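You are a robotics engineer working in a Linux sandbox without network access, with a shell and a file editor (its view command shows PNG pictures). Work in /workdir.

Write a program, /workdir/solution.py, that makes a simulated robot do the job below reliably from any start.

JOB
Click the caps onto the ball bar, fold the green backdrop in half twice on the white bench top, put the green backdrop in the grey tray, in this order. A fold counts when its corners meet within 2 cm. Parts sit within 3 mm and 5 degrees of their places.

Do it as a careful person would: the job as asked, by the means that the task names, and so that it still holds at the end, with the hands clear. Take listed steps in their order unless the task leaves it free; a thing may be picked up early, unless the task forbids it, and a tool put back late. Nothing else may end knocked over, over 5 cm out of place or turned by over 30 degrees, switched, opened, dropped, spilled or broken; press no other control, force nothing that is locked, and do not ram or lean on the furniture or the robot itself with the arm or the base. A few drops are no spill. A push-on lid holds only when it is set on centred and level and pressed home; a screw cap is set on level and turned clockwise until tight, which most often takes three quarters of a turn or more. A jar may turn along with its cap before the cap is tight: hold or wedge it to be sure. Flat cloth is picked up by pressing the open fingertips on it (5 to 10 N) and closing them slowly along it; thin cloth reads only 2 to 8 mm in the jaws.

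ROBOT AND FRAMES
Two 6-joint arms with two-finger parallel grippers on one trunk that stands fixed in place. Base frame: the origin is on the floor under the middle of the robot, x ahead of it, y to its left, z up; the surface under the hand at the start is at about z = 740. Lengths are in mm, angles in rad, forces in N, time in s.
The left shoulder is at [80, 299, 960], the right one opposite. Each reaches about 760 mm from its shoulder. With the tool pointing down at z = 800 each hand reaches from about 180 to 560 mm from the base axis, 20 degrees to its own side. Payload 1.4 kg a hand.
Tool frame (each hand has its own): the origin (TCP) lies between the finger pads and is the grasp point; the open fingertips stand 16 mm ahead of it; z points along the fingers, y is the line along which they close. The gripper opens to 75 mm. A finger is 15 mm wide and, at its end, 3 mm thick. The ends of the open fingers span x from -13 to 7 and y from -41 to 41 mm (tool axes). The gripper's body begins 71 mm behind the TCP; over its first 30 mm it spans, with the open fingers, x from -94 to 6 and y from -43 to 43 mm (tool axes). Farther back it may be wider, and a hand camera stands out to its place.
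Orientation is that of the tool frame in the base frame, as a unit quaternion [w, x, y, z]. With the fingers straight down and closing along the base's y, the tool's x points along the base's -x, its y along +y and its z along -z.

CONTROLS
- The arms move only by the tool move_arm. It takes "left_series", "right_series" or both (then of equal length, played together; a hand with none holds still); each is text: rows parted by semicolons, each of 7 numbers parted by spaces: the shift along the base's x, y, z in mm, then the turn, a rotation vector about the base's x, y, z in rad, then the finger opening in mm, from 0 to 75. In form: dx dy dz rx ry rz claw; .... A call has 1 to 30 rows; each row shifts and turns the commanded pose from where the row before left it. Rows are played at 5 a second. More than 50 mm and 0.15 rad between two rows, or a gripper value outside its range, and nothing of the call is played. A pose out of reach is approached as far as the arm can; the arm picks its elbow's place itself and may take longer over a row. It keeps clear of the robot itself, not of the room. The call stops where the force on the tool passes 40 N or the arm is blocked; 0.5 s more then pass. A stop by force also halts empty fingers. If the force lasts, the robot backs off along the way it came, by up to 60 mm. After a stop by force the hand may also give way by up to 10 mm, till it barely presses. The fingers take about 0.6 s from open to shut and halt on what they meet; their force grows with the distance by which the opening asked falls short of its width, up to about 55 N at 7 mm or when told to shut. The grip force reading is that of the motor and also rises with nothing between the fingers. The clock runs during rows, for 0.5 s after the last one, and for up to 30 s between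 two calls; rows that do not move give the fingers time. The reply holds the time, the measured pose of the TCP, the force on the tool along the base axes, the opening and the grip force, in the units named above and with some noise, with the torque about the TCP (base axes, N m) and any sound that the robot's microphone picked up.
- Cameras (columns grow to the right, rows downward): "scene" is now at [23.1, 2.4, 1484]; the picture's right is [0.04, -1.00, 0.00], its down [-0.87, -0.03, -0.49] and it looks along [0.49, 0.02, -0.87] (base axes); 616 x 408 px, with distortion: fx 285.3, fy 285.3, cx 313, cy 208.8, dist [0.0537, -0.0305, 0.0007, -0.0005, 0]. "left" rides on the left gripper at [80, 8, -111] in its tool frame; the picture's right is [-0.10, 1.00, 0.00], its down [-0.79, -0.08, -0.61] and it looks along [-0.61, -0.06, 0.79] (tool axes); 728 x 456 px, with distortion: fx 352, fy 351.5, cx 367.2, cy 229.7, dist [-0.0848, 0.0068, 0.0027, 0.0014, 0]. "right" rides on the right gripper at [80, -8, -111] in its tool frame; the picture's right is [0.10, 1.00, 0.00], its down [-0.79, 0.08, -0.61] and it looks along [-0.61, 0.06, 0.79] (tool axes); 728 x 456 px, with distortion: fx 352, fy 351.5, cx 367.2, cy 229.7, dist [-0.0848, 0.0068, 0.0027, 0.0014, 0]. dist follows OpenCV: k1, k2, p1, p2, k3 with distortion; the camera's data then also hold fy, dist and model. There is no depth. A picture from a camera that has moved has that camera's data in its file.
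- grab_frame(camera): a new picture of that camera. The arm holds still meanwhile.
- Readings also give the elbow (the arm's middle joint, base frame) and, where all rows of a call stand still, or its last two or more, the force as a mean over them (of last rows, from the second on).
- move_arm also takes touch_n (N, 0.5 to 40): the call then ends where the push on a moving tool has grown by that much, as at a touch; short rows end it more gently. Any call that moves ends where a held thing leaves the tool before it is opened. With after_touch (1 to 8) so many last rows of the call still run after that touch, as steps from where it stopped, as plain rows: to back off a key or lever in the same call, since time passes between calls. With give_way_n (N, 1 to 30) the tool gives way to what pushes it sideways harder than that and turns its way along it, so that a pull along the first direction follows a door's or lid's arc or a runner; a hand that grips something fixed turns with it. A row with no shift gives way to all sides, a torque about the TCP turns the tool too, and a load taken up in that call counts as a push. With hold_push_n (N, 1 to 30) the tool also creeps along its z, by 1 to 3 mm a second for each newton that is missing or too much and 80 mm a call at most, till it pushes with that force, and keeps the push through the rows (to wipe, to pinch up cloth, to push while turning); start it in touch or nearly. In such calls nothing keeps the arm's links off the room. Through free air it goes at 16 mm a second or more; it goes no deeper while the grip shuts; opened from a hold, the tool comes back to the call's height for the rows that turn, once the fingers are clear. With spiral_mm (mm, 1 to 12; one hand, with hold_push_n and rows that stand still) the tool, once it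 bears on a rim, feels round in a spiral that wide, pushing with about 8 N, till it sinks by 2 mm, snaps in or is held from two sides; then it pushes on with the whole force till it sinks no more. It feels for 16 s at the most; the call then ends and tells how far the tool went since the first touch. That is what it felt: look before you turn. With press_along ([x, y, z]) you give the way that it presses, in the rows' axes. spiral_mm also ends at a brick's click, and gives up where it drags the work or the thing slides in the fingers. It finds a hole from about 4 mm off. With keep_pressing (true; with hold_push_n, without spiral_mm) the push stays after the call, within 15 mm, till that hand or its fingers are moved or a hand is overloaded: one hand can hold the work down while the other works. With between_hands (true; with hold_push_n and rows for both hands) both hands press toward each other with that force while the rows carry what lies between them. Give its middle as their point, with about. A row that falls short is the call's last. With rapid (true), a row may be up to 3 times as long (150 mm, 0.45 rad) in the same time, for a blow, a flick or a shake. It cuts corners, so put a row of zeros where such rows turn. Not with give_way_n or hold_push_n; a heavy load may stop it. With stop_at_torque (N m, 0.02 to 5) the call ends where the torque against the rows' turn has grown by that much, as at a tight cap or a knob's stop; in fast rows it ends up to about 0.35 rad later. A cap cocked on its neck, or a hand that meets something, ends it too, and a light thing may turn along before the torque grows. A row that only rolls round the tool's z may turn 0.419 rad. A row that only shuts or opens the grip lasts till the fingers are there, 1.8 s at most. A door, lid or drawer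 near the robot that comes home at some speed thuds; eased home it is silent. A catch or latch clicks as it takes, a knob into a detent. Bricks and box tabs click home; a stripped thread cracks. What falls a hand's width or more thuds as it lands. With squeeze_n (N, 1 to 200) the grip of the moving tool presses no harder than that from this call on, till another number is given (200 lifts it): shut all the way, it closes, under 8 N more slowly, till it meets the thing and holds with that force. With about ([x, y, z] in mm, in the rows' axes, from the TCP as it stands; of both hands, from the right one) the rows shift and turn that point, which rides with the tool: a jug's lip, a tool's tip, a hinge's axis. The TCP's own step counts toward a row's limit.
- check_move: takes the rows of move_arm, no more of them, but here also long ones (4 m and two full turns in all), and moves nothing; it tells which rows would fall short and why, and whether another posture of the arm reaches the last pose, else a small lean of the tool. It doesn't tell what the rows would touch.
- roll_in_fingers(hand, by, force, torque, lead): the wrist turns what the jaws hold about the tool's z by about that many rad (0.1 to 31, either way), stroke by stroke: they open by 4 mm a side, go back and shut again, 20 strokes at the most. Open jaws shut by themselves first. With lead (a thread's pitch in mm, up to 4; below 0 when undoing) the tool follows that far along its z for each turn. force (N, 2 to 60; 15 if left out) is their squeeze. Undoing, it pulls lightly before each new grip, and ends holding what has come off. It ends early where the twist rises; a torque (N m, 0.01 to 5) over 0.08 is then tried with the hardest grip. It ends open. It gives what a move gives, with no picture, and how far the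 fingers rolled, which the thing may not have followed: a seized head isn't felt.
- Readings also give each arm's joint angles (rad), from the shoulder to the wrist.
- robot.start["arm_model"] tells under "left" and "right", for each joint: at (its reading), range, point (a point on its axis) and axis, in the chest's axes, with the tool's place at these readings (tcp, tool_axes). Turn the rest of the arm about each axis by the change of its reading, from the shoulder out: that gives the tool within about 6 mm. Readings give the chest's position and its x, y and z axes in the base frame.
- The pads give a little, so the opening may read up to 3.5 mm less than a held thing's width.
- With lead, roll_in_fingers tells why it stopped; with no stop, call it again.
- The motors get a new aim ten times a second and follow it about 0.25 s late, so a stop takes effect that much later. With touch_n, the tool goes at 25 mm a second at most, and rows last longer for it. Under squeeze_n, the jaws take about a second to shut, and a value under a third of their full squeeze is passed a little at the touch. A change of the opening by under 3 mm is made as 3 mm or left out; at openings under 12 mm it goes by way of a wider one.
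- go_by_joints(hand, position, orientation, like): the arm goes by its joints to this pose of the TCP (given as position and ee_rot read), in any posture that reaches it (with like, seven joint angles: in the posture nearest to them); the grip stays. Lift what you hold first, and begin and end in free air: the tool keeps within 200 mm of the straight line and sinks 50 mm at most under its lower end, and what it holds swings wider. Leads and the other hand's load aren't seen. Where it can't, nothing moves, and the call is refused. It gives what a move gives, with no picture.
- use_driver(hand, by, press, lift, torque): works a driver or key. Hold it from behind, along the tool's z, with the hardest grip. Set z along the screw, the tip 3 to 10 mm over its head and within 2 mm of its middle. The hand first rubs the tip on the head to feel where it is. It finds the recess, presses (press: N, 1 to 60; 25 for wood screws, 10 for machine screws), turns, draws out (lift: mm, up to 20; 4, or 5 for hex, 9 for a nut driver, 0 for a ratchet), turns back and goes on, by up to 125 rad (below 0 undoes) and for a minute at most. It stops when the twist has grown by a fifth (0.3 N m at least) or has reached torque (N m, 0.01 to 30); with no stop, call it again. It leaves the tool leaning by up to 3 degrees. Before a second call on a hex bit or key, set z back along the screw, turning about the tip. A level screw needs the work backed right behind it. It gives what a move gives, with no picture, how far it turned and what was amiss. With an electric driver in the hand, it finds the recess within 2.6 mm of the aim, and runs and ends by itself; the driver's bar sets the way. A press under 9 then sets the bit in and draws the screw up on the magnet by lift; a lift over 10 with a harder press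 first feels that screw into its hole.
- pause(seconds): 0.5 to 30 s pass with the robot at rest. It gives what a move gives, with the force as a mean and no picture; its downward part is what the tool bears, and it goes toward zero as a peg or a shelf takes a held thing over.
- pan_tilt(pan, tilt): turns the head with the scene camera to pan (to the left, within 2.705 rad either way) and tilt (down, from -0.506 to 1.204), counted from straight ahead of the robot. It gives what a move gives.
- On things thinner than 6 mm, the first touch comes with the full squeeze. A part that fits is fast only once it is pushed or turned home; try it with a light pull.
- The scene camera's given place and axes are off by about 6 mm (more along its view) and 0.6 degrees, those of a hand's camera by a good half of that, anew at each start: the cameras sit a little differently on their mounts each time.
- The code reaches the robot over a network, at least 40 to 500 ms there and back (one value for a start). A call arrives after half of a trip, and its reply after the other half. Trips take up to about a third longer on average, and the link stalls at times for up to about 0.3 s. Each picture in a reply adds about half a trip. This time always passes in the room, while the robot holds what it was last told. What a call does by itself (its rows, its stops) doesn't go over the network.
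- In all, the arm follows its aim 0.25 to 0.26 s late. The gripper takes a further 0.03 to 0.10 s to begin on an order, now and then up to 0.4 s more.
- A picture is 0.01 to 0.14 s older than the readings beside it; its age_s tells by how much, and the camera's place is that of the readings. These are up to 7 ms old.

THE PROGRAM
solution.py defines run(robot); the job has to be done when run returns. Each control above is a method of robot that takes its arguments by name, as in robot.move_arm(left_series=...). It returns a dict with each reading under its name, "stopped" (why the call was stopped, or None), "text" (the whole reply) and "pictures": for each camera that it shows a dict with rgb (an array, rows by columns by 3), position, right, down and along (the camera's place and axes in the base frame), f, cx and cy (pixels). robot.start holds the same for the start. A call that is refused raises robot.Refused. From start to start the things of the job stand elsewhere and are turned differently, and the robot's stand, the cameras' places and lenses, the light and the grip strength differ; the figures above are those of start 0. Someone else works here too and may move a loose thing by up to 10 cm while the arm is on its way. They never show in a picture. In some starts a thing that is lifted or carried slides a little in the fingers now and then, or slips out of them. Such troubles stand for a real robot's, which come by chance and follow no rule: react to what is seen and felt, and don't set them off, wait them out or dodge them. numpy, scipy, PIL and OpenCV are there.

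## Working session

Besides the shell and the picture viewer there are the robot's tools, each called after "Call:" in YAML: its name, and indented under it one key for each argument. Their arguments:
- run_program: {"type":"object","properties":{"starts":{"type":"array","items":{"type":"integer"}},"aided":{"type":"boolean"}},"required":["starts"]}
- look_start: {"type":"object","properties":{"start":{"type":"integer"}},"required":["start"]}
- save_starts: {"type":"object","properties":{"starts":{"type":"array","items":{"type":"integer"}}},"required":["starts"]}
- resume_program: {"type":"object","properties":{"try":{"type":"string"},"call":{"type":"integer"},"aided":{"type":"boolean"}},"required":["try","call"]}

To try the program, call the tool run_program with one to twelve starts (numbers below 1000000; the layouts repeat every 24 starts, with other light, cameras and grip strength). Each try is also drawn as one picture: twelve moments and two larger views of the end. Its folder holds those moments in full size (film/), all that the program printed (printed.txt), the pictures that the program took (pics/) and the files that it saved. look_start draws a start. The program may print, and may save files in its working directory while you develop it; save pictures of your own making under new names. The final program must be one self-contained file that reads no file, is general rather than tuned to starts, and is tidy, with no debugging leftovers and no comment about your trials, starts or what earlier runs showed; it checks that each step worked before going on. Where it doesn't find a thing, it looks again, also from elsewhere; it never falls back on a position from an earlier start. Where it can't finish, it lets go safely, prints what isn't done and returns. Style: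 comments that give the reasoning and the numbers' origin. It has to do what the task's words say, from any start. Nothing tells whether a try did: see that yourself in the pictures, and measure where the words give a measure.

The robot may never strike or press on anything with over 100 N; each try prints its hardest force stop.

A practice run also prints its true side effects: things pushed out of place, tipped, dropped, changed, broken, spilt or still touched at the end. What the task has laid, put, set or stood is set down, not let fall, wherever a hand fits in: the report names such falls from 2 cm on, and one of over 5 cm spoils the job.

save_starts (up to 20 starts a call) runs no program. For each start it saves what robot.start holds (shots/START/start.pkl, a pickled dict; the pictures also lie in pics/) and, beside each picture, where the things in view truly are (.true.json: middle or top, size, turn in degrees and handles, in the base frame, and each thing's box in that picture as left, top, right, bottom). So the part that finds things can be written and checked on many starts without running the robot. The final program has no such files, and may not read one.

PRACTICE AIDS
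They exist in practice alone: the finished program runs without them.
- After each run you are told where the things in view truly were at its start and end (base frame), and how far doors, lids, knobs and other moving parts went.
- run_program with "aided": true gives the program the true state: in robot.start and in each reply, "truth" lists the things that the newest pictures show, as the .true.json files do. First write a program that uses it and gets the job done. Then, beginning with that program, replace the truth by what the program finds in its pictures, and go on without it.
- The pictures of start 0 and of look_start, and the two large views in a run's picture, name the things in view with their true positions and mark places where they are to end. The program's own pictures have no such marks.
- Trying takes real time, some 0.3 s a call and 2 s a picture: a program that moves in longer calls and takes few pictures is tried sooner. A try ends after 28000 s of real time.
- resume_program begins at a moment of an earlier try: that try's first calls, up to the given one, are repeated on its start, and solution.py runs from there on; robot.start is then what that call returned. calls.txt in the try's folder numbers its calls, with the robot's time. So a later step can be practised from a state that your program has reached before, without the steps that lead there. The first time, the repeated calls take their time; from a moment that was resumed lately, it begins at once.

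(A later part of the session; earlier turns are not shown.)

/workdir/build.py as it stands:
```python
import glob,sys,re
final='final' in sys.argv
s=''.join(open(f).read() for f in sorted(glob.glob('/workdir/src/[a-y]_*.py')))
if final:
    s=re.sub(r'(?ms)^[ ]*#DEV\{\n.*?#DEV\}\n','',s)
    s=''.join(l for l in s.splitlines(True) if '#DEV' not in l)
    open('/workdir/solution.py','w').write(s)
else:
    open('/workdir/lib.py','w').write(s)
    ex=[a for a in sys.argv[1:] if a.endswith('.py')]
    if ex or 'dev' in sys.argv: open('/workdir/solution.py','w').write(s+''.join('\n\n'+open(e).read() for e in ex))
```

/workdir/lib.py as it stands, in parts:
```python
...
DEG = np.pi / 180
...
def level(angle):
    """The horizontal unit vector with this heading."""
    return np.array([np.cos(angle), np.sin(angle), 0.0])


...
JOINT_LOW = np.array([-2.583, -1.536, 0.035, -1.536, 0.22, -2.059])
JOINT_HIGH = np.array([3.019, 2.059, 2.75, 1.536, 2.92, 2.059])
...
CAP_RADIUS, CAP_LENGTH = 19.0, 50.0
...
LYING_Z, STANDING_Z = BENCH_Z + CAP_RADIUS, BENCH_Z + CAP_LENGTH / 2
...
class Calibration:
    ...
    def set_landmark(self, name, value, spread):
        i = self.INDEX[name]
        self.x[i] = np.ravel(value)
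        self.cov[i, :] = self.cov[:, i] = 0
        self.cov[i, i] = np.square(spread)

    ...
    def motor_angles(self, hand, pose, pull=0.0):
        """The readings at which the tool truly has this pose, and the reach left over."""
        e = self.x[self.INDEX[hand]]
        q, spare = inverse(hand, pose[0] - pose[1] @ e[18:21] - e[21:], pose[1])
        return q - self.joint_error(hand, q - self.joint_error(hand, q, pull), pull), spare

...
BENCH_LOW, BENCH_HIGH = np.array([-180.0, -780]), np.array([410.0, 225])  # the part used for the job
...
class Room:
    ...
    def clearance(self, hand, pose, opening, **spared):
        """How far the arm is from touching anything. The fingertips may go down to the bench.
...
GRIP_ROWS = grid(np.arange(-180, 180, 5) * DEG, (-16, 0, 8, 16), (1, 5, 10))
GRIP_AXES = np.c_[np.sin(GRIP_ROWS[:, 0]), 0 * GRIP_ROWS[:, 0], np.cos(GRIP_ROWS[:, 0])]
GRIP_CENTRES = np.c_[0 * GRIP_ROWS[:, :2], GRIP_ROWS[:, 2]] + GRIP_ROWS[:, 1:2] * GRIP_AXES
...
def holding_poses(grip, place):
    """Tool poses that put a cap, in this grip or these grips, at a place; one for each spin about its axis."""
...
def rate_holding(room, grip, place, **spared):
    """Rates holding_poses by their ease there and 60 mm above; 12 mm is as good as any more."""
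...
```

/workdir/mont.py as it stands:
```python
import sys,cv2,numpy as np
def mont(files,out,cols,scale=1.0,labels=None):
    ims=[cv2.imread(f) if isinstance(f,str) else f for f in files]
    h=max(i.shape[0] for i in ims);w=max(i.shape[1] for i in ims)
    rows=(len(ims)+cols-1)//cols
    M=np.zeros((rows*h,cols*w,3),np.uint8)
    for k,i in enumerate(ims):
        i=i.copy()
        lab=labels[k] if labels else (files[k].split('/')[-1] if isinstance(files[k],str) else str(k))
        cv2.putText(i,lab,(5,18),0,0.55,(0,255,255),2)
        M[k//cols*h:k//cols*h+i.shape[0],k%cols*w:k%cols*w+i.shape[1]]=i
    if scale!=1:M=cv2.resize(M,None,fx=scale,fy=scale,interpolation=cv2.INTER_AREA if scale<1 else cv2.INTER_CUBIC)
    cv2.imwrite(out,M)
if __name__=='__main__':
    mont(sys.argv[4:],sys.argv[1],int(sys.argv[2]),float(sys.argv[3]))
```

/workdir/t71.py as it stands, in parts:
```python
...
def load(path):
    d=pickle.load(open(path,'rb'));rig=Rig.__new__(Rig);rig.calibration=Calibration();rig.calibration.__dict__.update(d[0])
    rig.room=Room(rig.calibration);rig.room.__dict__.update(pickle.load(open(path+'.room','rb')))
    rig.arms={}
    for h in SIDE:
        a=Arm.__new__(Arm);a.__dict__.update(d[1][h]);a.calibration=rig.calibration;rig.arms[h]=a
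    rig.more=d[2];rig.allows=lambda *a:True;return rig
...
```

View /workdir/m2.png

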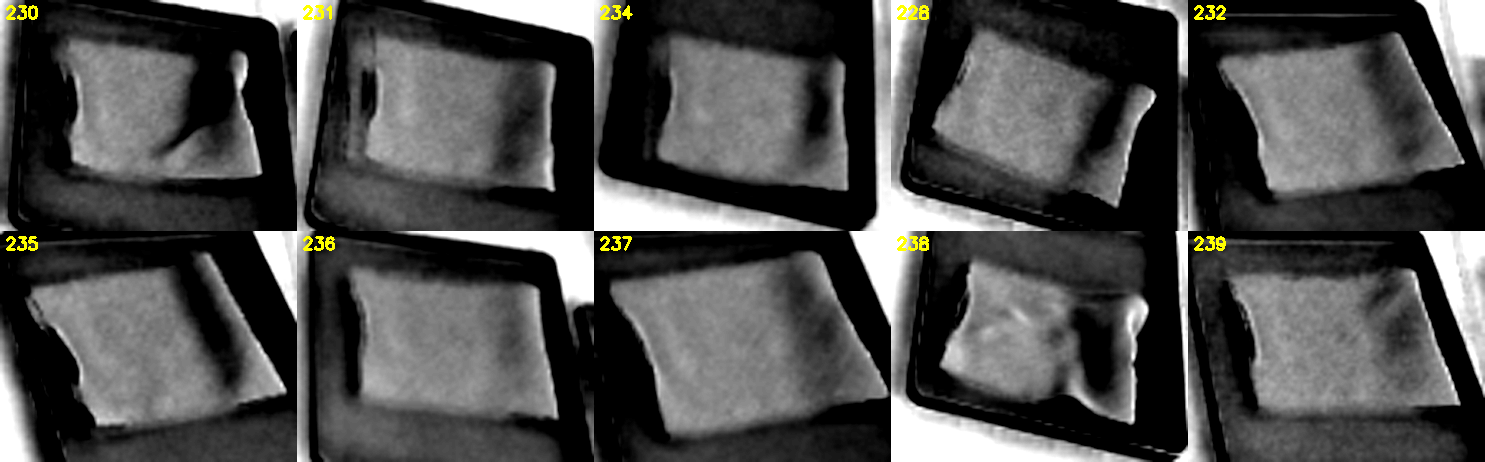

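```bash
cd /workdir; python3 - <<'E'
import glob,re,ast
for r in (204,205,206,207,208,209):
  for d in sorted(glob.glob(f'runs/{r}_start*')):
    L=[l.strip() for l in open(d+'/log.txt')]
    def c(x):
        m=re.search(r'(\[\[.*\]\]) MAX \d+ top ([\d.]+)',x);return (ast.literal_eval(m[1]),float(m[2])) if m else None
    for i,l in enumerate(L):
        if l.startswith('turn x'):
            hk=[x for x in L[:i] if x.startswith('hooked')][-1]
            bite=[x for x in L[:i] if x.startswith('bite')][-1].split()[1][:4]
            dn=[x for x in L[i:] if x.startswith('down')]
            tr=[c(x) for x in L[i:] if x.startswith('true') and c(x)]
            if not dn or len(tr)<4:continue
            m=re.search(r'\[\[(\d+), (-?\d+)\], \[(\d+), (-?\d+)\]\]',l)
            m2=re.search(r'\] \[(\d+), (-?\d+), ',dn[0])
            try: drag=int(m2[2])-int(m[2])
            except: drag=None
            f=lambda t:f"{t[0][0][1]:3d}{t[0][1][1]:4d}" if t else '   -   -'
            print(r,f"{d.split('start')[1]:>3}",' '.join(hk.split()[1:3]),'b',bite,re.search(r' w[\d.]+',hk)[0],' '.join(l.split()[1:4]),re.search(r'\[.*?\]',dn[0])[0].replace(' ',''),'drag',drag,'| down',f(c(dn[0])),'| rel',f(tr[0]),'| str',f(tr[3]),int(tr[3][1]))
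            break
E
```

```text
204  57 L0 draw55 b 40.8  w6.7 x-5 y-240 rot2 [3,6,7,7] drag 5 | down -67 -59 | rel  -9  -5 | str  -9  -5 757
204  58 L0 draw23 b 39.7  w4.4 x-2 y-232 rot3 [5,6,5,5] drag 2 | down -59 -52 | rel  -5   5 | str  -1   5 761
204  62 L4 draw33 b 40.9  w5.4 x-7 y-235 rot2 [7,10,10,10] drag -1 | down -59 -56 | rel  -5   7 | str  -2   9 760
204  63 L0 draw6 b 40.6  w6.2 x-5 y-236 rot1 [3,6,6,6] drag 6 | down -64 -62 | rel -12   4 | str  -7   6 764
204  64 L0 draw47 b 39.7  w6.0 x8 y-243 rot1 [3,6,8,8] drag 0 | down -58 -50 | rel  -2   3 | str  -2   2 759
204  65 L4 draw17 b 40.3  w4.5 x4 y-229 rot2 [7,10,12,12] drag 7 | down -60 -49 | rel  -9   0 | str -11   0 758
204  66 L12 draw6 b 40.0  w5.1 x-11 y-246 rot2 [15,18,17,21] drag 12 | down -65 -56 | rel   0   3 | str   0   2 758
204  67 L0 draw12 b 40.8  w3.8 x-15 y-235 rot4 [3,6,5,5] drag 0 | down -56 -53 | rel  -8  12 | str   1  12 763
204  68 L0 draw17 b 40.1  w4.2 x-16 y-244 rot3 [3,6,6,5] drag 2 | down -61 -53 | rel   0   1 | str   1   2 757
204  69 L4 draw16 b 40.5  w4.0 x-1 y-232 rot2 [7,9,8,8] drag 9 | down -64 -56 | rel  -9   0 | str  -9   0 757
204  70 L0 draw5 b 39.7  w4.1 x4 y-239 rot2 [3,6,6,6] drag 11 | down -63 -54 | rel  -9  -2 | str  -9  -2 756
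204  71 L0 draw15 b 40.6  w4.1 x0 y-252 rot-1 [3,6,6,8] drag 7 | down -56 -49 | rel   5   9 | str   5   8 758
205  72 L0 draw26 b 40.4  w4.1 x6 y-238 rot1 [3,6,6,6] drag 7 | down -57 -49 | rel  -3   5 | str  -1   7 760
205  73 L0 draw15 b 40.1  w4.2 x-4 y-239 rot0 [3,6,6,6] drag 6 | down -67 -59 | rel  -7  -4 | str  -4  -3 756
205  74 L4 draw28 b 40.2  w3.8 x2 y-240 rot1 [7,10,9,9] drag 7 | down -59 -49 | rel  -8   0 | str  -7   1 757
205  75 L8 draw48 b 40.6  w4.0 x2 y-245 rot-0 [11,14,14,14] drag 11 | down -64 -58 | rel  -8  -3 | str  -7  -3 756
205  76 L0 draw39 b 39.4  w4.0 x-6 y-243 rot1 [5,6,6,6] drag 3 | down -59 -52 | rel  -1   6 | str   0   6 761
205  77 L0 draw28 b 40.0  w4.9 x3 y-241 rot2 [3,6,6,6] drag 4 | down -62 -54 | rel  -5  -1 | str  -6  -2 757
205  78 L0 draw9 b 39.9  w3.8 x-9 y-239 rot2 [3,6,5,5] drag 8 | down -65 -55 | rel -10  -3 | str  -9  -2 755
205  79 L0 draw21 b 40.7  w3.4 x-13 y-234 rot5 [3,6,5,5] drag 2 | down -58 -55 | rel  -7   9 | str  -2   8 761
205  80 L0 draw21 b 41.1  w3.7 x-20 y-232 rot4 [3,6,5,5] drag 5 | down -69 -61 | rel -11  11 | str  -3  12 766
205  81 L0 draw61 b 39.9  w3.9 x-12 y-246 rot2 [3,6,6,8] drag 12 | down -65 -59 | rel  -4   0 | str   1   1 757
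205  82 L0 draw16 b 40.3  w6.0 x11 y-243 rot-1 [3,6,6,6] drag 1 | down -66 -56 | rel  -9  -4 | str -10  -4 757
205  83 L0 draw18 b 39.9  w6.0 x-15 y-239 rot4 [7,8,5,5] drag 3 | down -65 -56 | rel  -3  -1 | str  -4  -2 756
206  84 L0 draw26 b 40.1  w4.5 x4 y-236 rot2 [3,6,7,7] drag 4 | down -61 -55 | rel  -6   0 | str  -7   0 760
206  85 L0 draw30 b 39.9  w6.0 x1 y-240 rot2 [3,6,6,5] drag -2 | down -53 -46 | rel  -2  10 | str   3   9 761
206  86 L4 draw32 b 40.2  w3.8 x1 y-248 rot1 [7,10,10,12] drag 11 | down -72 -65 | rel -10   0 | str  -6   1 757
206  87 L0 draw7 b 39.7  w6.5 x-4 y-252 rot2 [3,6,6,7] drag 4 | down -66 -57 | rel  -5  -1 | str  -4  -1 757
206  88 L0 draw28 b 40.7  w6.5 x-2 y-246 rot1 [3,6,6,8] drag 5 | down -64 -56 | rel   0   3 | str   2   3 758
206  89 L4 draw30 b 40.9  w4.1 x-4 y-238 rot1 [7,10,12,13] drag 4 | down -55 -39 | rel  -2   6 | str   3   6 758
206  90 L12 draw11 b 40.1  w3.9 x4 y-243 rot2 [15,18,17,21] drag 11 | down -68 -52 | rel  -9  -1 | str -11  -2 756
206  91 L0 draw11 b 40.5  w3.1 x2 y-239 rot2 [3,6,6,6] drag 7 | down -63 -57 | rel  -8  -2 | str  -8   0 757
206  92 L0 draw16 b 40.5  w4.3 x1 y-241 rot3 [3,6,6,5] drag 10 | down -65 -56 | rel  -9  -2 | str  -8  -3 756
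206  93 L4 draw19 b 39.9  w3.8 x1 y-234 rot1 [7,10,11,12] drag 6 | down -65 -60 | rel  -4  -1 | str  -4  -1 756
206  94 L0 draw24 b 40.0  w5.4 x-3 y-244 rot2 [3,6,6,6] drag -2 | down -50 -37 | rel   5  12 | str   5  14 760
206  95 L0 draw15 b 39.9  w6.2 x-5 y-251 rot1 [3,6,6,10] drag 4 | down -57 -47 | rel   6   8 | str   7   9 757
207 100 L0 draw54 b 39.5  w4.2 x4 y-239 rot2 [5,6,6,6] drag 9 | down -65 -58 | rel  -7  -1 | str  -7  -1 757
207 101 L0 draw27 b 40.7  w6.3 x-1 y-243 rot2 [3,6,6,6] drag 13 | down -66 -59 | rel  -6   0 | str  -6   0 757
207 102 L0 draw10 b 40.7  w5.9 x-9 y-248 rot2 [3,6,6,5] drag 2 | down -58 -43 | rel  -3   0 | str  -3   0 758
207 104 L0 draw19 b 40.8  w4.2 x-23 y-231 rot5 [3,6,5,5] drag -2 | down -70 -43 | rel  -1  15 | str  -4  12 763
207 105 L0 draw58 b 40.1  w6.2 x-5 y-243 rot1 [3,6,6,6] drag 4 | down -66 -58 | rel  -6  -4 | str  -4  -3 757
207 107 L0 draw15 b 39.9  w5.8 x9 y-236 rot-0 [3,6,6,6] drag 0 | down -65 -57 | rel  -5   0 | str  -4   0 757
207 114 L12 draw14 b 40.4  w3.8 x-7 y-244 rot2 [15,18,17,23] drag 10 | down -71 -59 | rel  -3  -1 | str  -4  -1 757
207 118 L0 draw16 b 40.1  w4.1 x-3 y-245 rot2 [3,6,6,8] drag 3 | down -55 -48 | rel   6  13 | str   6  12 760
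207  96 L0 draw33 b 40.9  w2.7 x-11 y-248 rot2 [3,6,6,8] drag 11 | down -63 -26 | rel   8   5 | str   8   5 769
207  97 L0 draw16 b 40.4  w5.8 x8 y-231 rot0 [3,6,6,6] drag 2 | down -60 -51 | rel  -8   2 | str  -3   3 759
207  98 L4 draw36 b 40.7  w3.6 x-8 y-237 rot1 [7,10,10,12] drag 5 | down -62 -56 | rel  -6   7 | str  -3   8 762
207  99 L8 draw48 b 40.1  w5.9 x-4 y-247 rot1 [11,14,14,18] drag 6 | down -60 -46 | rel  -4  -1 | str  -4   0 757
208 104 L0 draw20 b 40.6  w3.6 x-4 y-236 rot0 [3,6,6,6] drag -2 | down -57 -58 | rel  -7  15 | str  -2  14 767
208 121 L0 draw15 b 40.0  w6.2 x-4 y-247 rot1 [3,6,6,6] drag 12 | down -66 -56 | rel  -8  -6 | str  -9  -6 756
208 123 L8 draw47 b 41.1  w3.0 x-9 y-221 rot2 [11,14,14,14] drag 3 | down -61 -65 | rel  -6  11 | str  -3  11 771
208 125 L0 draw26 b 39.9  w5.5 x-2 y-244 rot1 [3,6,6,6] drag 4 | down -60 -51 | rel  -6  -3 | str  -7  -3 755
208 126 L0 draw9 b 40.8  w3.6 x-19 y-232 rot3 [3,6,5,5] drag 8 | down -65 -66 | rel  -4   5 | str  -2   6 760
208 127 L0 draw22 b 40.6  w3.9 x-5 y-231 rot4 [3,6,5,5] drag 5 | down -62 -54 | rel -11   2 | str  -8   2 761
208 130 L0 draw32 b 39.6  w4.1 x3 y-241 rot3 [3,6,6,5] drag 6 | down -61 -53 | rel  -5   2 | str  -6   2 758
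208 140 L0 draw16 b 40.8  w4.0 x-15 y-230 rot3 [3,6,6,5] drag 0 | down -57 -36 | rel  -3  10 | str  -1  12 773
208 141 L0 draw25 b 40.4  w4.2 x-0 y-234 rot2 [3,6,7,7] drag 5 | down -60 -54 | rel  -4   3 | str  -4   3 761
208 142 L0 draw22 b 40.1  w4.0 x4 y-237 rot1 [3,6,6,6] drag 9 | down -61 -54 | rel  -6   1 | str  -6   2 759
208 143 L0 draw14 b 40.4  w6.1 x-5 y-242 rot1 [3,6,6,8] drag 5 | down -63 -52 | rel  -2   0 | str  -2   0 757
208  96 L0 draw27 b 40.7  w4.1 x-3 y-243 rot2 [3,6,6,6] drag 4 | down -53 -46 | rel  -4   8 | str  -1   8 759
209 144 L0 draw37 b 40.0  w2.9 x-5 y-251 rot-1 [3,6,7,9] drag 4 | down -53 -11 | rel  17  12 | str  17  12 762
209 146 L4 draw30 b 40.4  w4.2 x-4 y-242 rot0 [7,10,10,12] drag 9 | down -64 -56 | rel  -1   2 | str   0   3 756
209 149 L0 draw38 b 40.5  w5.1 x-13 y-232 rot4 [5,6,5,5] drag 7 | down -61 -53 | rel  -8   3 | str  -7   5 762
209 150 L0 draw9 b 40.8  w4.2 x-2 y-238 rot2 [3,6,6,5] drag 3 | down -58 -50 | rel  -3   3 | str  -4   3 761
209 152 L0 draw19 b 40.7  w4.3 x3 y-234 rot1 [3,6,6,6] drag 7 | down -65 -58 | rel  -6  -1 | str  -4   0 756
209 153 L0 draw32 b 41.2  w3.4 x-4 y-229 rot3 [3,6,6,6] drag 1 | down -58 -55 | rel  -2  11 | str   1  12 773
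209 159 L0 draw25 b 40.2  w4.1 x10 y-231 rot1 [3,6,7,7] drag 8 | down -63 -57 | rel -10  -3 | str  -9  -2 756
209 161 L4 draw37 b 41.1  w6.6 x-6 y-237 rot1 [7,10,11,11] drag 2 | down -60 -50 | rel   0   2 | str   0   2 756
209 168 L0 draw40 b 40.7  w6.3 x5 y-237 rot1 [3,6,6,6] drag 1 | down -56 -48 | rel  -3   6 | str   1   6 760
209 173 L0 draw26 b 39.6  w4.3 x1 y-232 rot2 [3,6,6,6] drag 1 | down -67 -59 | rel  -8  -5 | str  -8  -5 757
209 174 L0 draw10 b 39.6  w6.2 x-4 y-246 rot2 [3,6,6,6] drag 3 | down -59 -51 | rel   0   4 | str   1   3 758
209 185 L4 draw33 b 40.6  w3.1 x-17 y-225 rot5 [7,10,12,12] drag 7 | down -58 -57 | rel  -3  15 | str   1  17 773
```

```bash
cd /workdir; python3 - <<'E'
import glob,re,ast
for r in (203,):
  for d in sorted(glob.glob(f'runs/{r}_start*')):
    L=[l.strip() for l in open(d+'/log.txt')]
    def c(x):
        m=re.search(r'(\[\[.*\]\]) MAX \d+ top ([\d.]+)',x);return (ast.literal_eval(m[1]),float(m[2])) if m else None
    for i,l in enumerate(L):
        if l.startswith('turn x'):
            hk=[x for x in L[:i] if x.startswith('hooked')][-1]
            bite=[x for x in L[:i] if x.startswith('bite')][-1].split()[1][:4]
            dn=[x for x in L[i:] if x.startswith('down')]
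            tr=[c(x) for x in L[i:] if x.startswith('true') and c(x)]
            if not dn or len(tr)<4:continue
            m=re.search(r'\[\[(\d+), (-?\d+)\], \[(\d+), (-?\d+)\]\]',l)
            m2=re.search(r'\] \[(\d+), (-?\d+), ',dn[0])
            try: drag=int(m2[2])-int(m[2])
            except: drag=None
            f=lambda t:f"{t[0][0][1]:3d}{t[0][1][1]:4d}" if t else '   -   -'
            print(r,[x for x in L if x.startswith('VARIANT')][0][8:70],'b',bite,re.search(r' w[\d.]+',hk)[0],' '.join(l.split()[1:4]),'drag',drag,'| down',f(c(dn[0])),'| rel',f(tr[0]),'| str',f(tr[3]),int(tr[3][1]))
            break
import numpy as np
X=[]
for r in (204,205,206,207,208,209):
  for d in sorted(glob.glob(f'runs/{r}_start*')):
    L=[l.strip() for l in open(d+'/log.txt')]
    for i,l in enumerate(L):
        if l.startswith('turn x'):
            hk=[x for x in L[:i] if x.startswith('hooked')][-1]
            bite=float([x for x in L[:i] if x.startswith('bite')][-1].split()[1][:4])
            tr=[c(x) for x in L[i:] if x.startswith('true') and c(x)]
            if len(tr)<4 or d.endswith('144'):break
            x,y,rot=[float(v) for v in re.match(r'turn x(-?\d+) y(-?\d+) rot(-?\d+)',l).groups()]
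            X.append([bite,float(re.search(r' w([\d.]+)',hk)[1]),x,y,rot,float(re.search(r'L(\d+)',hk)[1]),r>=207,tr[3][0][0][1],tr[3][0][1][1],tr[3][0][0][0]]);break
X=np.array(X);np.set_printoptions(precision=2,suppress=True,linewidth=150)
print('bite w x y rot L aim | c1 c2 c1x');print(X.mean(0),X.std(0));print(np.corrcoef(X.T)[-3:])
for k in (7,8,9):
    A=np.c_[X[:,:7]-X[:,:7].mean(0),np.ones(len(X))];b=np.linalg.lstsq(A,X[:,k],rcond=None)[0];print(b,(X[:,k]-A@b).std())
E
ls x8[7-9].py x9*.py; cat x91.py | head -30; cat xend.py
```

```text
203 {'TURN_HEIGHT': 197.0, 'LAY': [(-125, 172, 3), (-30, 45, 10),  b 40.7  w3.9 x1 y-238 rot1 drag 11 | down -63 -56 | rel  -2   3 | str  -1   2 760
203 {'TURN_HEIGHT': 197.0, 'LAY': [(-125, 172, 3), (-30, 45, 10),  b 39.6  w5.2 x-1 y-227 rot1 drag 3 | down -57   0 | rel -23  13 | str  -4  12 769
203 {'TURN_HEIGHT': 197.0, 'LAY': [(-125, 172, 3), (-30, 45, 10),  b 40.2  w5.9 x-8 y-241 rot3 drag 6 | down -64 -57 | rel  -3   1 | str  -4   1 757
203 {'TURN_HEIGHT': 197.0, 'LAY': [(-125, 172, 3), (-30, 45, 10),  b 40.4  w3.4 x-3 y-242 rot2 drag 4 | down -54 -54 | rel   0  16 | str   7  16 762
203 {'TURN_HEIGHT': 197.0, 'LAY': [(-125, 172, 3), (-30, 45, 10),  b 40.4  w5.5 x-1 y-242 rot1 drag -1 | down -49 -28 | rel   1   6 | str   2   6 760
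203 {'TURN_HEIGHT': 197.0, 'LAY': [(-125, 172, 3), (-30, 45, 10),  b 40.2  w6.3 x-14 y-237 rot3 drag 10 | down -65 -55 | rel  -5  -3 | str  -8  -5 756
203 {'TURN_HEIGHT': 204.0, 'LAY': [(-125, 179, 3), (-25, 48, 10),  b 39.5  w3.7 x2 y-234 rot1 drag 3 | down -43 -26 | rel   5  13 | str   6  15 759
203 {'TURN_HEIGHT': 204.0, 'LAY': [(-125, 179, 3), (-25, 48, 10),  b 40.5  w3.8 x-15 y-224 rot3 drag 1 | down -57 -49 | rel   2  17 | str   4  18 771
203 {'TURN_HEIGHT': 204.0, 'LAY': [(-125, 179, 3), (-25, 48, 10),  b 40.6  w4.4 x7 y-227 rot1 drag 5 | down -59 -53 | rel   0   7 | str   1   7 761
203 {'TURN_HEIGHT': 204.0, 'LAY': [(-125, 179, 3), (-25, 48, 10),  b 40.2  w4.1 x-20 y-228 rot5 drag -1 | down -52 -34 | rel   9  28 | str  11  28 772
203 {'TURN_HEIGHT': 204.0, 'LAY': [(-125, 179, 3), (-25, 48, 10),  b 40.6  w3.6 x3 y-236 rot0 drag 10 | down -52 -31 | rel  -4  -4 | str  -2  -2 776
bite w x y rot L aim | c1 c2 c1x
[  40.33    4.66   -3.45 -238.97    1.82    1.46    0.49   -3.24    3.14    1.65] [0.44 1.07 7.35 6.4  1.27 3.02 0.5  4.37 5.35 4.85]
[[ 0.15 -0.   -0.33 -0.24  0.   -0.11  0.04  1.    0.65 -0.1 ]
 [ 0.42 -0.3  -0.45  0.32  0.34 -0.08  0.11  0.65  1.    0.1 ]
 [ 0.04 -0.13 -0.11  0.14  0.14 -0.17  0.01 -0.1   0.1   1.  ]]
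[ 1.32 -0.41 -0.27 -0.21 -0.79 -0.27  0.38 -3.24] 3.7278363674078085
[ 2.84 -0.87 -0.25  0.11 -0.17 -0.26 -0.1   3.14] 4.320177480946207
[-0.37 -0.53 -0.06  0.08 -0.03 -0.3  -0.23  1.65] 4.677420900286173
x87.py
x88.py
x89.py
x9.py
x90.py
x91.py
x92.py
x93.py
x94.py
x95.py
x96.py
_job=run
def run(robot):
    S=int(__import__('os').getcwd().split('start')[-1])
    if S>=120:return _job(robot)
    rig=Rig(robot);get_bearings(rig)
    fold_and_stow(rig,set())
_run=run
def run(robot):
    import traceback
    try:_run(robot)
    except Exception as e:P('EXC',repr(e)[:200],[f'{f.name}:{f.line[:70]}' for f in traceback.extract_tb(e.__traceback__)[1:3]])
```

```bash
cd /workdir; p=runs/218_start233/pics; python3 mont.py m1.png 4 0.5 $p/035_scene.png $p/038_left.png $p/043_left.png $p/051_left.png $p/064_scene.png $p/068_left.png $p/073_left.png $p/080_left.png; sed -n 30,60p runs/218_start233/calls.txt | awk '{printf "%s:%s:%s ",$1,$2,$4}'; echo; python3 build.py; cat > t80.py <<'E'
from t71 import *
import lib
lib.P=lambda *a:0
rig=load('runs/217_start13/caps1.pkl');room=rig.room;room.caps=[]
def best(c,a):
    cap=(np.array([*c,LYING_Z]),level(a*DEG));p=rate_holding(room,(GRIP_CENTRES,GRIP_AXES),cap,cap=cap);r,s=np.unravel_index(p.argmax(),p.shape)
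    return round(p.max(),1),(GRIP_ROWS[r]/[DEG,1,1]).round().tolist(),s
print(CAP_RADIUS,CAP_LENGTH,BENCH_LOW,BENCH_HIGH,room.frame)
for c in [(780,318),(795,318),(805,318)]:
    for a in (0,10,20,35,-20):print(c,a,best(c,a))
for a in (62,42,32):print((781,329),a,best((781,329),a))
for a in (58,38):print((662,305),a,best((662,305),a))
room.frame=np.array([383,340,room.frame[2]]);rig.calibration.set_landmark('bar',room.frame,[1,1,.01]);room.capped={1,2,3}
for a in range(0,180,15):print((209,354),a,best((209,354),a))
E
python3 t80.py
```

```text
30:59.4:move_arm 31:59.6:grab_frame 32:67.0:check_move 33:69.5:move_arm 34:70.8:move_arm 35:71.0:grab_frame 36:72.8:move_arm 37:74.7:move_arm 38:76.2:move_arm 39:77.8:move_arm 40:80.2:move_arm 41:80.4:grab_frame 42:86.8:check_move 43:92.7:move_arm 44:96.0:move_arm 45:97.2:move_arm 46:99.9:move_arm 47:100.1:check_move 48:107.0:move_arm 49:107.9:move_arm 50:108.1:grab_frame 51:108.8:check_move 52:113.9:move_arm 53:114.1:grab_frame 54:121.0:check_move 55:123.5:move_arm 56:124.8:move_arm 57:125.0:grab_frame 58:126.7:move_arm 59:128.6:move_arm 60:130.1:move_arm 
19.0 50.0 [-180. -780.] [410. 225.] [481.1 291.3   0. ]
(780, 318) 0 (np.float64(-0.6), [10.0, -16.0, 1.0], np.int64(4))
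(780, 318) 10 (np.float64(-0.3), [-20.0, -16.0, 5.0], np.int64(5))
(780, 318) 20 (np.float64(-0.2), [5.0, -16.0, 5.0], np.int64(4))
(780, 318) 35 (np.float64(-0.5), [5.0, 8.0, 10.0], np.int64(3))
(780, 318) -20 (np.float64(-0.1), [-35.0, 8.0, 10.0], np.int64(7))
(795, 318) 0 (np.float64(-0.1), [20.0, 16.0, 10.0], np.int64(4))
(795, 318) 10 (np.float64(-0.3), [-20.0, 0.0, 1.0], np.int64(3))
(795, 318) 20 (np.float64(-0.5), [5.0, 0.0, 5.0], np.int64(4))
(795, 318) 35 (np.float64(-0.7), [-10.0, 16.0, 1.0], np.int64(2))
(795, 318) -20 (np.float64(-0.2), [5.0, 0.0, 10.0], np.int64(4))
(805, 318) 0 (np.float64(-0.3), [15.0, 16.0, 5.0], np.int64(4))
(805, 318) 10 (np.float64(-0.5), [-5.0, 0.0, 1.0], np.int64(5))
(805, 318) 20 (np.float64(-0.2), [-10.0, 0.0, 10.0], np.int64(4))
(805, 318) 35 (np.float64(-2.0), [-5.0, 16.0, 10.0], np.int64(1))
(805, 318) -20 (np.float64(-0.2), [-5.0, 8.0, 5.0], np.int64(4))
(781, 329) 62 (np.float64(-34.8), [-20.0, 16.0, 10.0], np.int64(0))
(781, 329) 42 (np.float64(-0.7), [0.0, 16.0, 10.0], np.int64(2))
(781, 329) 32 (np.float64(-0.2), [-10.0, 0.0, 1.0], np.int64(4))
(662, 305) 58 (np.float64(8.1), [-65.0, -16.0, 10.0], np.int64(1))
(662, 305) 38 (np.float64(11.5), [-55.0, -16.0, 10.0], np.int64(2))
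(209, 354) 0 (np.float64(-0.3), [-85.0, 8.0, 10.0], np.int64(5))
(209, 354) 15 (np.float64(-0.1), [-165.0, 16.0, 1.0], np.int64(4))
(209, 354) 30 (np.float64(-0.3), [-155.0, -16.0, 10.0], np.int64(5))
(209, 354) 45 (np.float64(-0.2), [-165.0, 16.0, 10.0], np.int64(4))
(209, 354) 60 (np.float64(3.6), [-120.0, -16.0, 10.0], np.int64(4))
(209, 354) 75 (np.float64(4.5), [-120.0, -16.0, 10.0], np.int64(7))
(209, 354) 90 (np.float64(0.2), [-90.0, -16.0, 10.0], np.int64(8))
(209, 354) 105 (np.float64(-0.4), [-5.0, 0.0, 10.0], np.int64(13))
(209, 354) 120 (np.float64(-0.4), [-105.0, 0.0, 5.0], np.int64(4))
(209, 354) 135 (np.float64(-0.4), [100.0, 16.0, 10.0], np.int64(13))
(209, 354) 150 (np.float64(-0.3), [10.0, 0.0, 1.0], np.int64(13))
(209, 354) 165 (np.float64(-0.4), [100.0, 8.0, 10.0], np.int64(13))
```

View /workdir/m1.png

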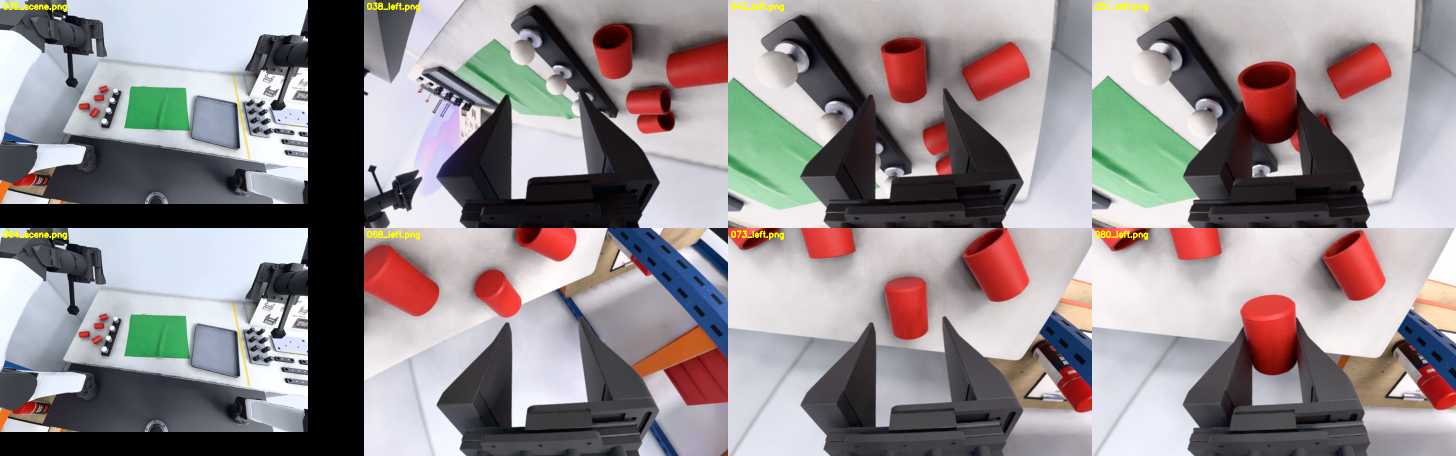

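```bash
cd /workdir; cat > t81.py <<'E'
from t71 import *
import lib
lib.P=lambda *a:0
def table(rig,c,a,offs=(-16,),deep=10):
    room=rig.room;cap=(np.array([*c,LYING_Z]),level(a*DEG))
    out=[]
    for ang in range(105,161,5):
        ax=np.array([np.sin(ang*DEG),0,np.cos(ang*DEG)]);best=None
        for sg in (1,-1):
          for off in (-16,16):
            g=(np.array([0,0,deep])+off*ax,ax);p,R=holding_poses(g,(cap[0],sg*cap[1]))
            q,sp=rig.calibration.motor_angles('left',(p,R));jm=100*np.minimum(q-JOINT_LOW,JOINT_HIGH-q).min(-1);cl=room.clearance('left',(p,R),58,cap=cap)
            m=np.minimum(np.minimum(sp,jm),cl);k=m.argmax()
            if best is None or m[k]>best[0]:best=(m[k],sp[k],jm[k],cl[k])
        out.append(f"{ang}:"+'/'.join(f'{v:.0f}' for v in best[1:]))
    print(c,a,' '.join(out))
for s in ('217_start13','217_start4','217_start39'):
    rig=load(f'runs/{s}/caps1.pkl');rig.room.caps=[];print(s,rig.room.frame)
    for capped in (set(),{1,2,3}):
        rig.room.capped=capped
        for c,a in [((780,318),35),((780,318),10),((780,318),-20),((773,303),-29)]:table(rig,c,a)
E
python3 t81.py; sed -n 1,58p src/b_zroom.py
```

```text
217_start13 [481.1 291.3   0. ]
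(780, 318) 35 105:-112/18/1 110:-94/18/1 115:-76/18/0 120:-59/18/-0 125:-44/18/-0 130:-29/18/-0 135:-15/18/-1 140:-3/18/-1 145:-1/18/-4 150:-15/18/-15 155:-27/18/-26 160:-22/18/-37
(780, 318) 10 105:-143/18/1 110:-121/18/1 115:-99/18/0 120:-78/18/-0 125:-58/18/-0 130:-39/18/-7 135:-21/18/-12 140:-4/18/-15 145:-8/18/-17 150:-15/18/-15 155:-12/18/-24 160:29/64/-37
(780, 318) -20 105:-125/18/1 110:-105/18/1 115:-85/18/0 120:-65/18/-0 125:-47/18/-0 130:-30/18/-0 135:-14/18/-1 140:1/31/-1 145:9/55/1 150:25/68/-12 155:33/69/-24 160:40/69/-37
(773, 303) -29 105:-109/18/1 110:-90/18/1 115:-71/18/0 120:-53/18/-0 125:-37/18/-0 130:-21/18/-0 135:-6/18/-1 140:7/50/-1 145:11/59/1 150:27/70/-12 155:35/70/-24 160:40/69/-37
(780, 318) 35 105:-112/18/1 110:-94/18/1 115:-76/18/0 120:-59/18/-0 125:-44/18/-0 130:-29/18/-0 135:-15/18/-1 140:-3/18/-1 145:-1/18/-4 150:-15/18/-15 155:-27/18/-26 160:-22/18/-37
(780, 318) 10 105:-143/18/1 110:-121/18/1 115:-99/18/0 120:-78/18/-0 125:-58/18/-4 130:-39/18/-10 135:-21/18/-15 140:-4/18/-18 145:3/39/-20 150:-15/18/-15 155:-12/18/-24 160:29/64/-37
(780, 318) -20 105:-125/18/1 110:-105/18/1 115:-85/18/0 120:-65/18/-0 125:-47/18/-0 130:-30/18/-0 135:-14/18/-1 140:1/31/-1 145:9/55/1 150:25/68/-12 155:33/69/-24 160:40/69/-37
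(773, 303) -29 105:-109/18/1 110:-90/18/1 115:-71/18/0 120:-53/18/-0 125:-37/18/-0 130:-21/18/-0 135:-6/18/-1 140:7/50/-1 145:11/59/1 150:27/70/-12 155:35/70/-24 160:40/69/-37
217_start4 [481.7 289.8   0. ]
(780, 318) 35 105:-105/18/1 110:-87/18/1 115:-69/18/0 120:-52/18/-0 125:-36/18/-0 130:-21/18/-0 135:-8/18/-1 140:4/43/-1 145:-2/18/-3 150:-8/18/-15 155:-20/18/-26 160:-15/18/-37
(780, 318) 10 105:-135/18/1 110:-113/18/1 115:-92/18/0 120:-71/18/-0 125:-50/18/-0 130:-31/18/-6 135:-13/18/-11 140:4/42/-15 145:-13/18/-5 150:-12/18/-14 155:-4/18/-24 160:36/68/-37
(780, 318) -20 105:-118/18/1 110:-97/18/1 115:-77/18/0 120:-58/18/-0 125:-39/18/-0 130:-22/18/-0 135:-6/18/-1 140:3/40/12 145:16/67/1 150:32/73/-12 155:41/74/-24 160:47/73/-37
(773, 303) -29 105:-102/18/1 110:-83/18/1 115:-64/18/0 120:-46/18/-0 125:-29/18/-0 130:-13/18/-0 135:1/32/-1 140:7/50/12 145:19/69/1 150:35/75/-12 155:42/75/-24 160:47/73/-37
(780, 318) 35 105:-105/18/1 110:-87/18/1 115:-69/18/0 120:-52/18/-0 125:-36/18/-0 130:-21/18/-0 135:-8/18/-1 140:4/43/-1 145:-2/18/-3 150:-8/18/-15 155:-20/18/-26 160:-15/18/-37
(780, 318) 10 105:-135/18/1 110:-113/18/1 115:-92/18/0 120:-71/18/-0 125:-50/18/-3 130:-31/18/-9 135:-13/18/-14 140:4/42/-18 145:-13/18/-5 150:-12/18/-14 155:-4/18/-24 160:36/68/-37
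(780, 318) -20 105:-118/18/1 110:-97/18/1 115:-77/18/0 120:-58/18/-0 125:-39/18/-0 130:-22/18/-0 135:-6/18/-1 140:3/40/12 145:16/67/1 150:32/73/-12 155:41/74/-24 160:47/73/-37
(773, 303) -29 105:-102/18/1 110:-83/18/1 115:-64/18/0 120:-46/18/-0 125:-29/18/-0 130:-13/18/-0 135:1/32/-1 140:7/50/12 145:19/69/1 150:35/75/-12 155:42/75/-24 160:47/73/-37
217_start39 [483.  289.4  -0. ]
(780, 318) 35 105:-124/18/1 110:-105/18/1 115:-88/18/0 120:-71/18/-0 125:-55/18/-0 130:-40/18/-0 135:-27/18/-1 140:-15/18/-1 145:-5/18/-5 150:-11/18/-17 155:-24/18/-28 160:-33/18/-37
(780, 318) 10 105:-154/18/1 110:-132/18/1 115:-110/18/0 120:-89/18/-0 125:-69/18/-0 130:-50/18/-7 135:-32/18/-12 140:-15/18/-16 145:-14/18/-18 150:-20/18/-18 155:-23/18/-24 160:18/57/-37
(780, 318) -20 105:-137/18/1 110:-116/18/1 115:-96/18/0 120:-77/18/-0 125:-58/18/-0 130:-41/18/-0 135:-25/18/-1 140:-10/18/-1 145:2/38/-1 150:13/60/-12 155:22/63/-24 160:28/63/-37
(773, 303) -29 105:-120/18/1 110:-101/18/1 115:-83/18/0 120:-65/18/-0 125:-48/18/-0 130:-32/18/-0 135:-18/18/-1 140:-5/18/-1 145:6/50/-1 150:16/62/-12 155:23/64/-24 160:28/64/-37
(780, 318) 35 105:-124/18/1 110:-105/18/1 115:-88/18/0 120:-71/18/-0 125:-55/18/-0 130:-40/18/-0 135:-27/18/-1 140:-15/18/-1 145:-5/18/-5 150:-11/18/-17 155:-24/18/-28 160:-33/18/-37
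(780, 318) 10 105:-154/18/1 110:-132/18/1 115:-110/18/0 120:-89/18/-0 125:-69/18/-4 130:-50/18/-10 135:-32/18/-15 140:-15/18/-19 145:-4/18/-21 150:-20/18/-18 155:-23/18/-24 160:18/57/-37
(780, 318) -20 105:-137/18/1 110:-116/18/1 115:-96/18/0 120:-77/18/-0 125:-58/18/-0 130:-41/18/-0 135:-25/18/-1 140:-10/18/-1 145:2/38/-1 150:13/60/-12 155:22/63/-24 160:28/63/-37
(773, 303) -29 105:-120/18/1 110:-101/18/1 115:-83/18/0 120:-65/18/-0 125:-48/18/-0 130:-32/18/-0 135:-18/18/-1 140:-5/18/-1 145:6/50/-1 150:16/62/-12 155:23/64/-24 160:28/64/-37


# --------------------------------------------------------------------------------------
# Clearances
# --------------------------------------------------------------------------------------

ARM_BALLS = 15  # how many of body_balls belong to the arm's links


def hand_balls(hand, opening):
    """Rows (x, y, z, radius), in tool axes, of points and balls that outline a gripper."""
    balls = [[x, s * (opening / 2 + depth), z, 0] for s in (1, -1) for z, back, thickness in FINGER_SECTIONS
             for x in np.linspace(7, back, int((7 - back) / 16) + 2)
             for depth in ({thickness, 1} if z < 0 else {thickness})]
    balls += [[x, y, z, 0] for x in (6, -27, -60, -94) for y in (-45, -22, 0, 22, 45) for z in (-64, -100)]
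    s = SIDE[hand]
    balls += [[87, 9 * s, -120, 18], [55, 5 * s, -121, 7], [25, 3 * s, -121, 7]]  # the camera on its stalk
    return np.array(balls + [[-44, 0, -125, 32], [-44, 0, -166, 38]], float)


def body_balls(hand, pose, opening):
    """Centres and radii of the gripper's balls, then the arm's, for one pose or many."""
    position, axes = pose
    local = hand_balls(hand, opening)
    q = inverse(hand, position, axes)[0][..., None, :]
    # In the arm's upright plane, a point is the complex number (outward + i * upward).
    upper = 1j * np.exp(-1j * q[..., 1])
    fore = upper * np.exp(-1j * q[..., 2])
    elbow = 20 + UPPER_ARM * upper
    plane = np.concatenate([20 + UPPER_ARM * upper * np.linspace(0.2, 0.8, 5), elbow + fore * [25j, 40 + 45j],
                            elbow + fore * (np.linspace(40, FOREARM[0], 7) + 1j * FOREARM[2]),
                            elbow + fore * (FOREARM[0] + 1j * FOREARM[2] + 40 * np.exp(-1j * q[..., 3]))], -1)
    azimuth = -SIDE[hand] * q[..., 0]
    links = arm_root(hand) + np.stack([plane.real * np.cos(azimuth), plane.real * np.sin(azimuth), plane.imag], -1)
    centres = position[..., None, :] + local[:, :3] @ np.swapaxes(axes, -1, -2)
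    return np.concatenate([centres, links], -2), np.r_[local[:, 3], [45] * 5, 68, 68, [42] * 7, 38]


def gap_between(first, second):
    """The least distance between two sets of balls."""
    apart = np.linalg.norm(first[0][..., :, None, :] - second[0][..., None, :, :], axis=-1)
    return (apart - first[1][:, None] - second[1]).min((-1, -2))


def box_distance(points, low, high):
    out = np.maximum(np.asarray(low) - points, points - np.asarray(high))
    return np.minimum(out.max(-1), 0) + np.linalg.norm(np.maximum(out, 0), axis=-1)


def cylinder_distance(points, centre, axis, radius, length):
    along = (points - centre) @ axis
    across = np.sqrt(np.maximum(((points - centre) ** 2).sum(-1) - along ** 2, 0)) - radius
    along = np.abs(along) - length / 2
    return np.minimum(np.maximum(across, along), 0) + np.hypot(np.maximum(across, 0), np.maximum(along, 0))


# The room as measured in pictures, in the bar's frame (along it, across it, height).
BENCH_LOW, BENCH_HIGH = np.array([-180.0, -780]), np.array([410.0, 225])  # the part used for the job
```

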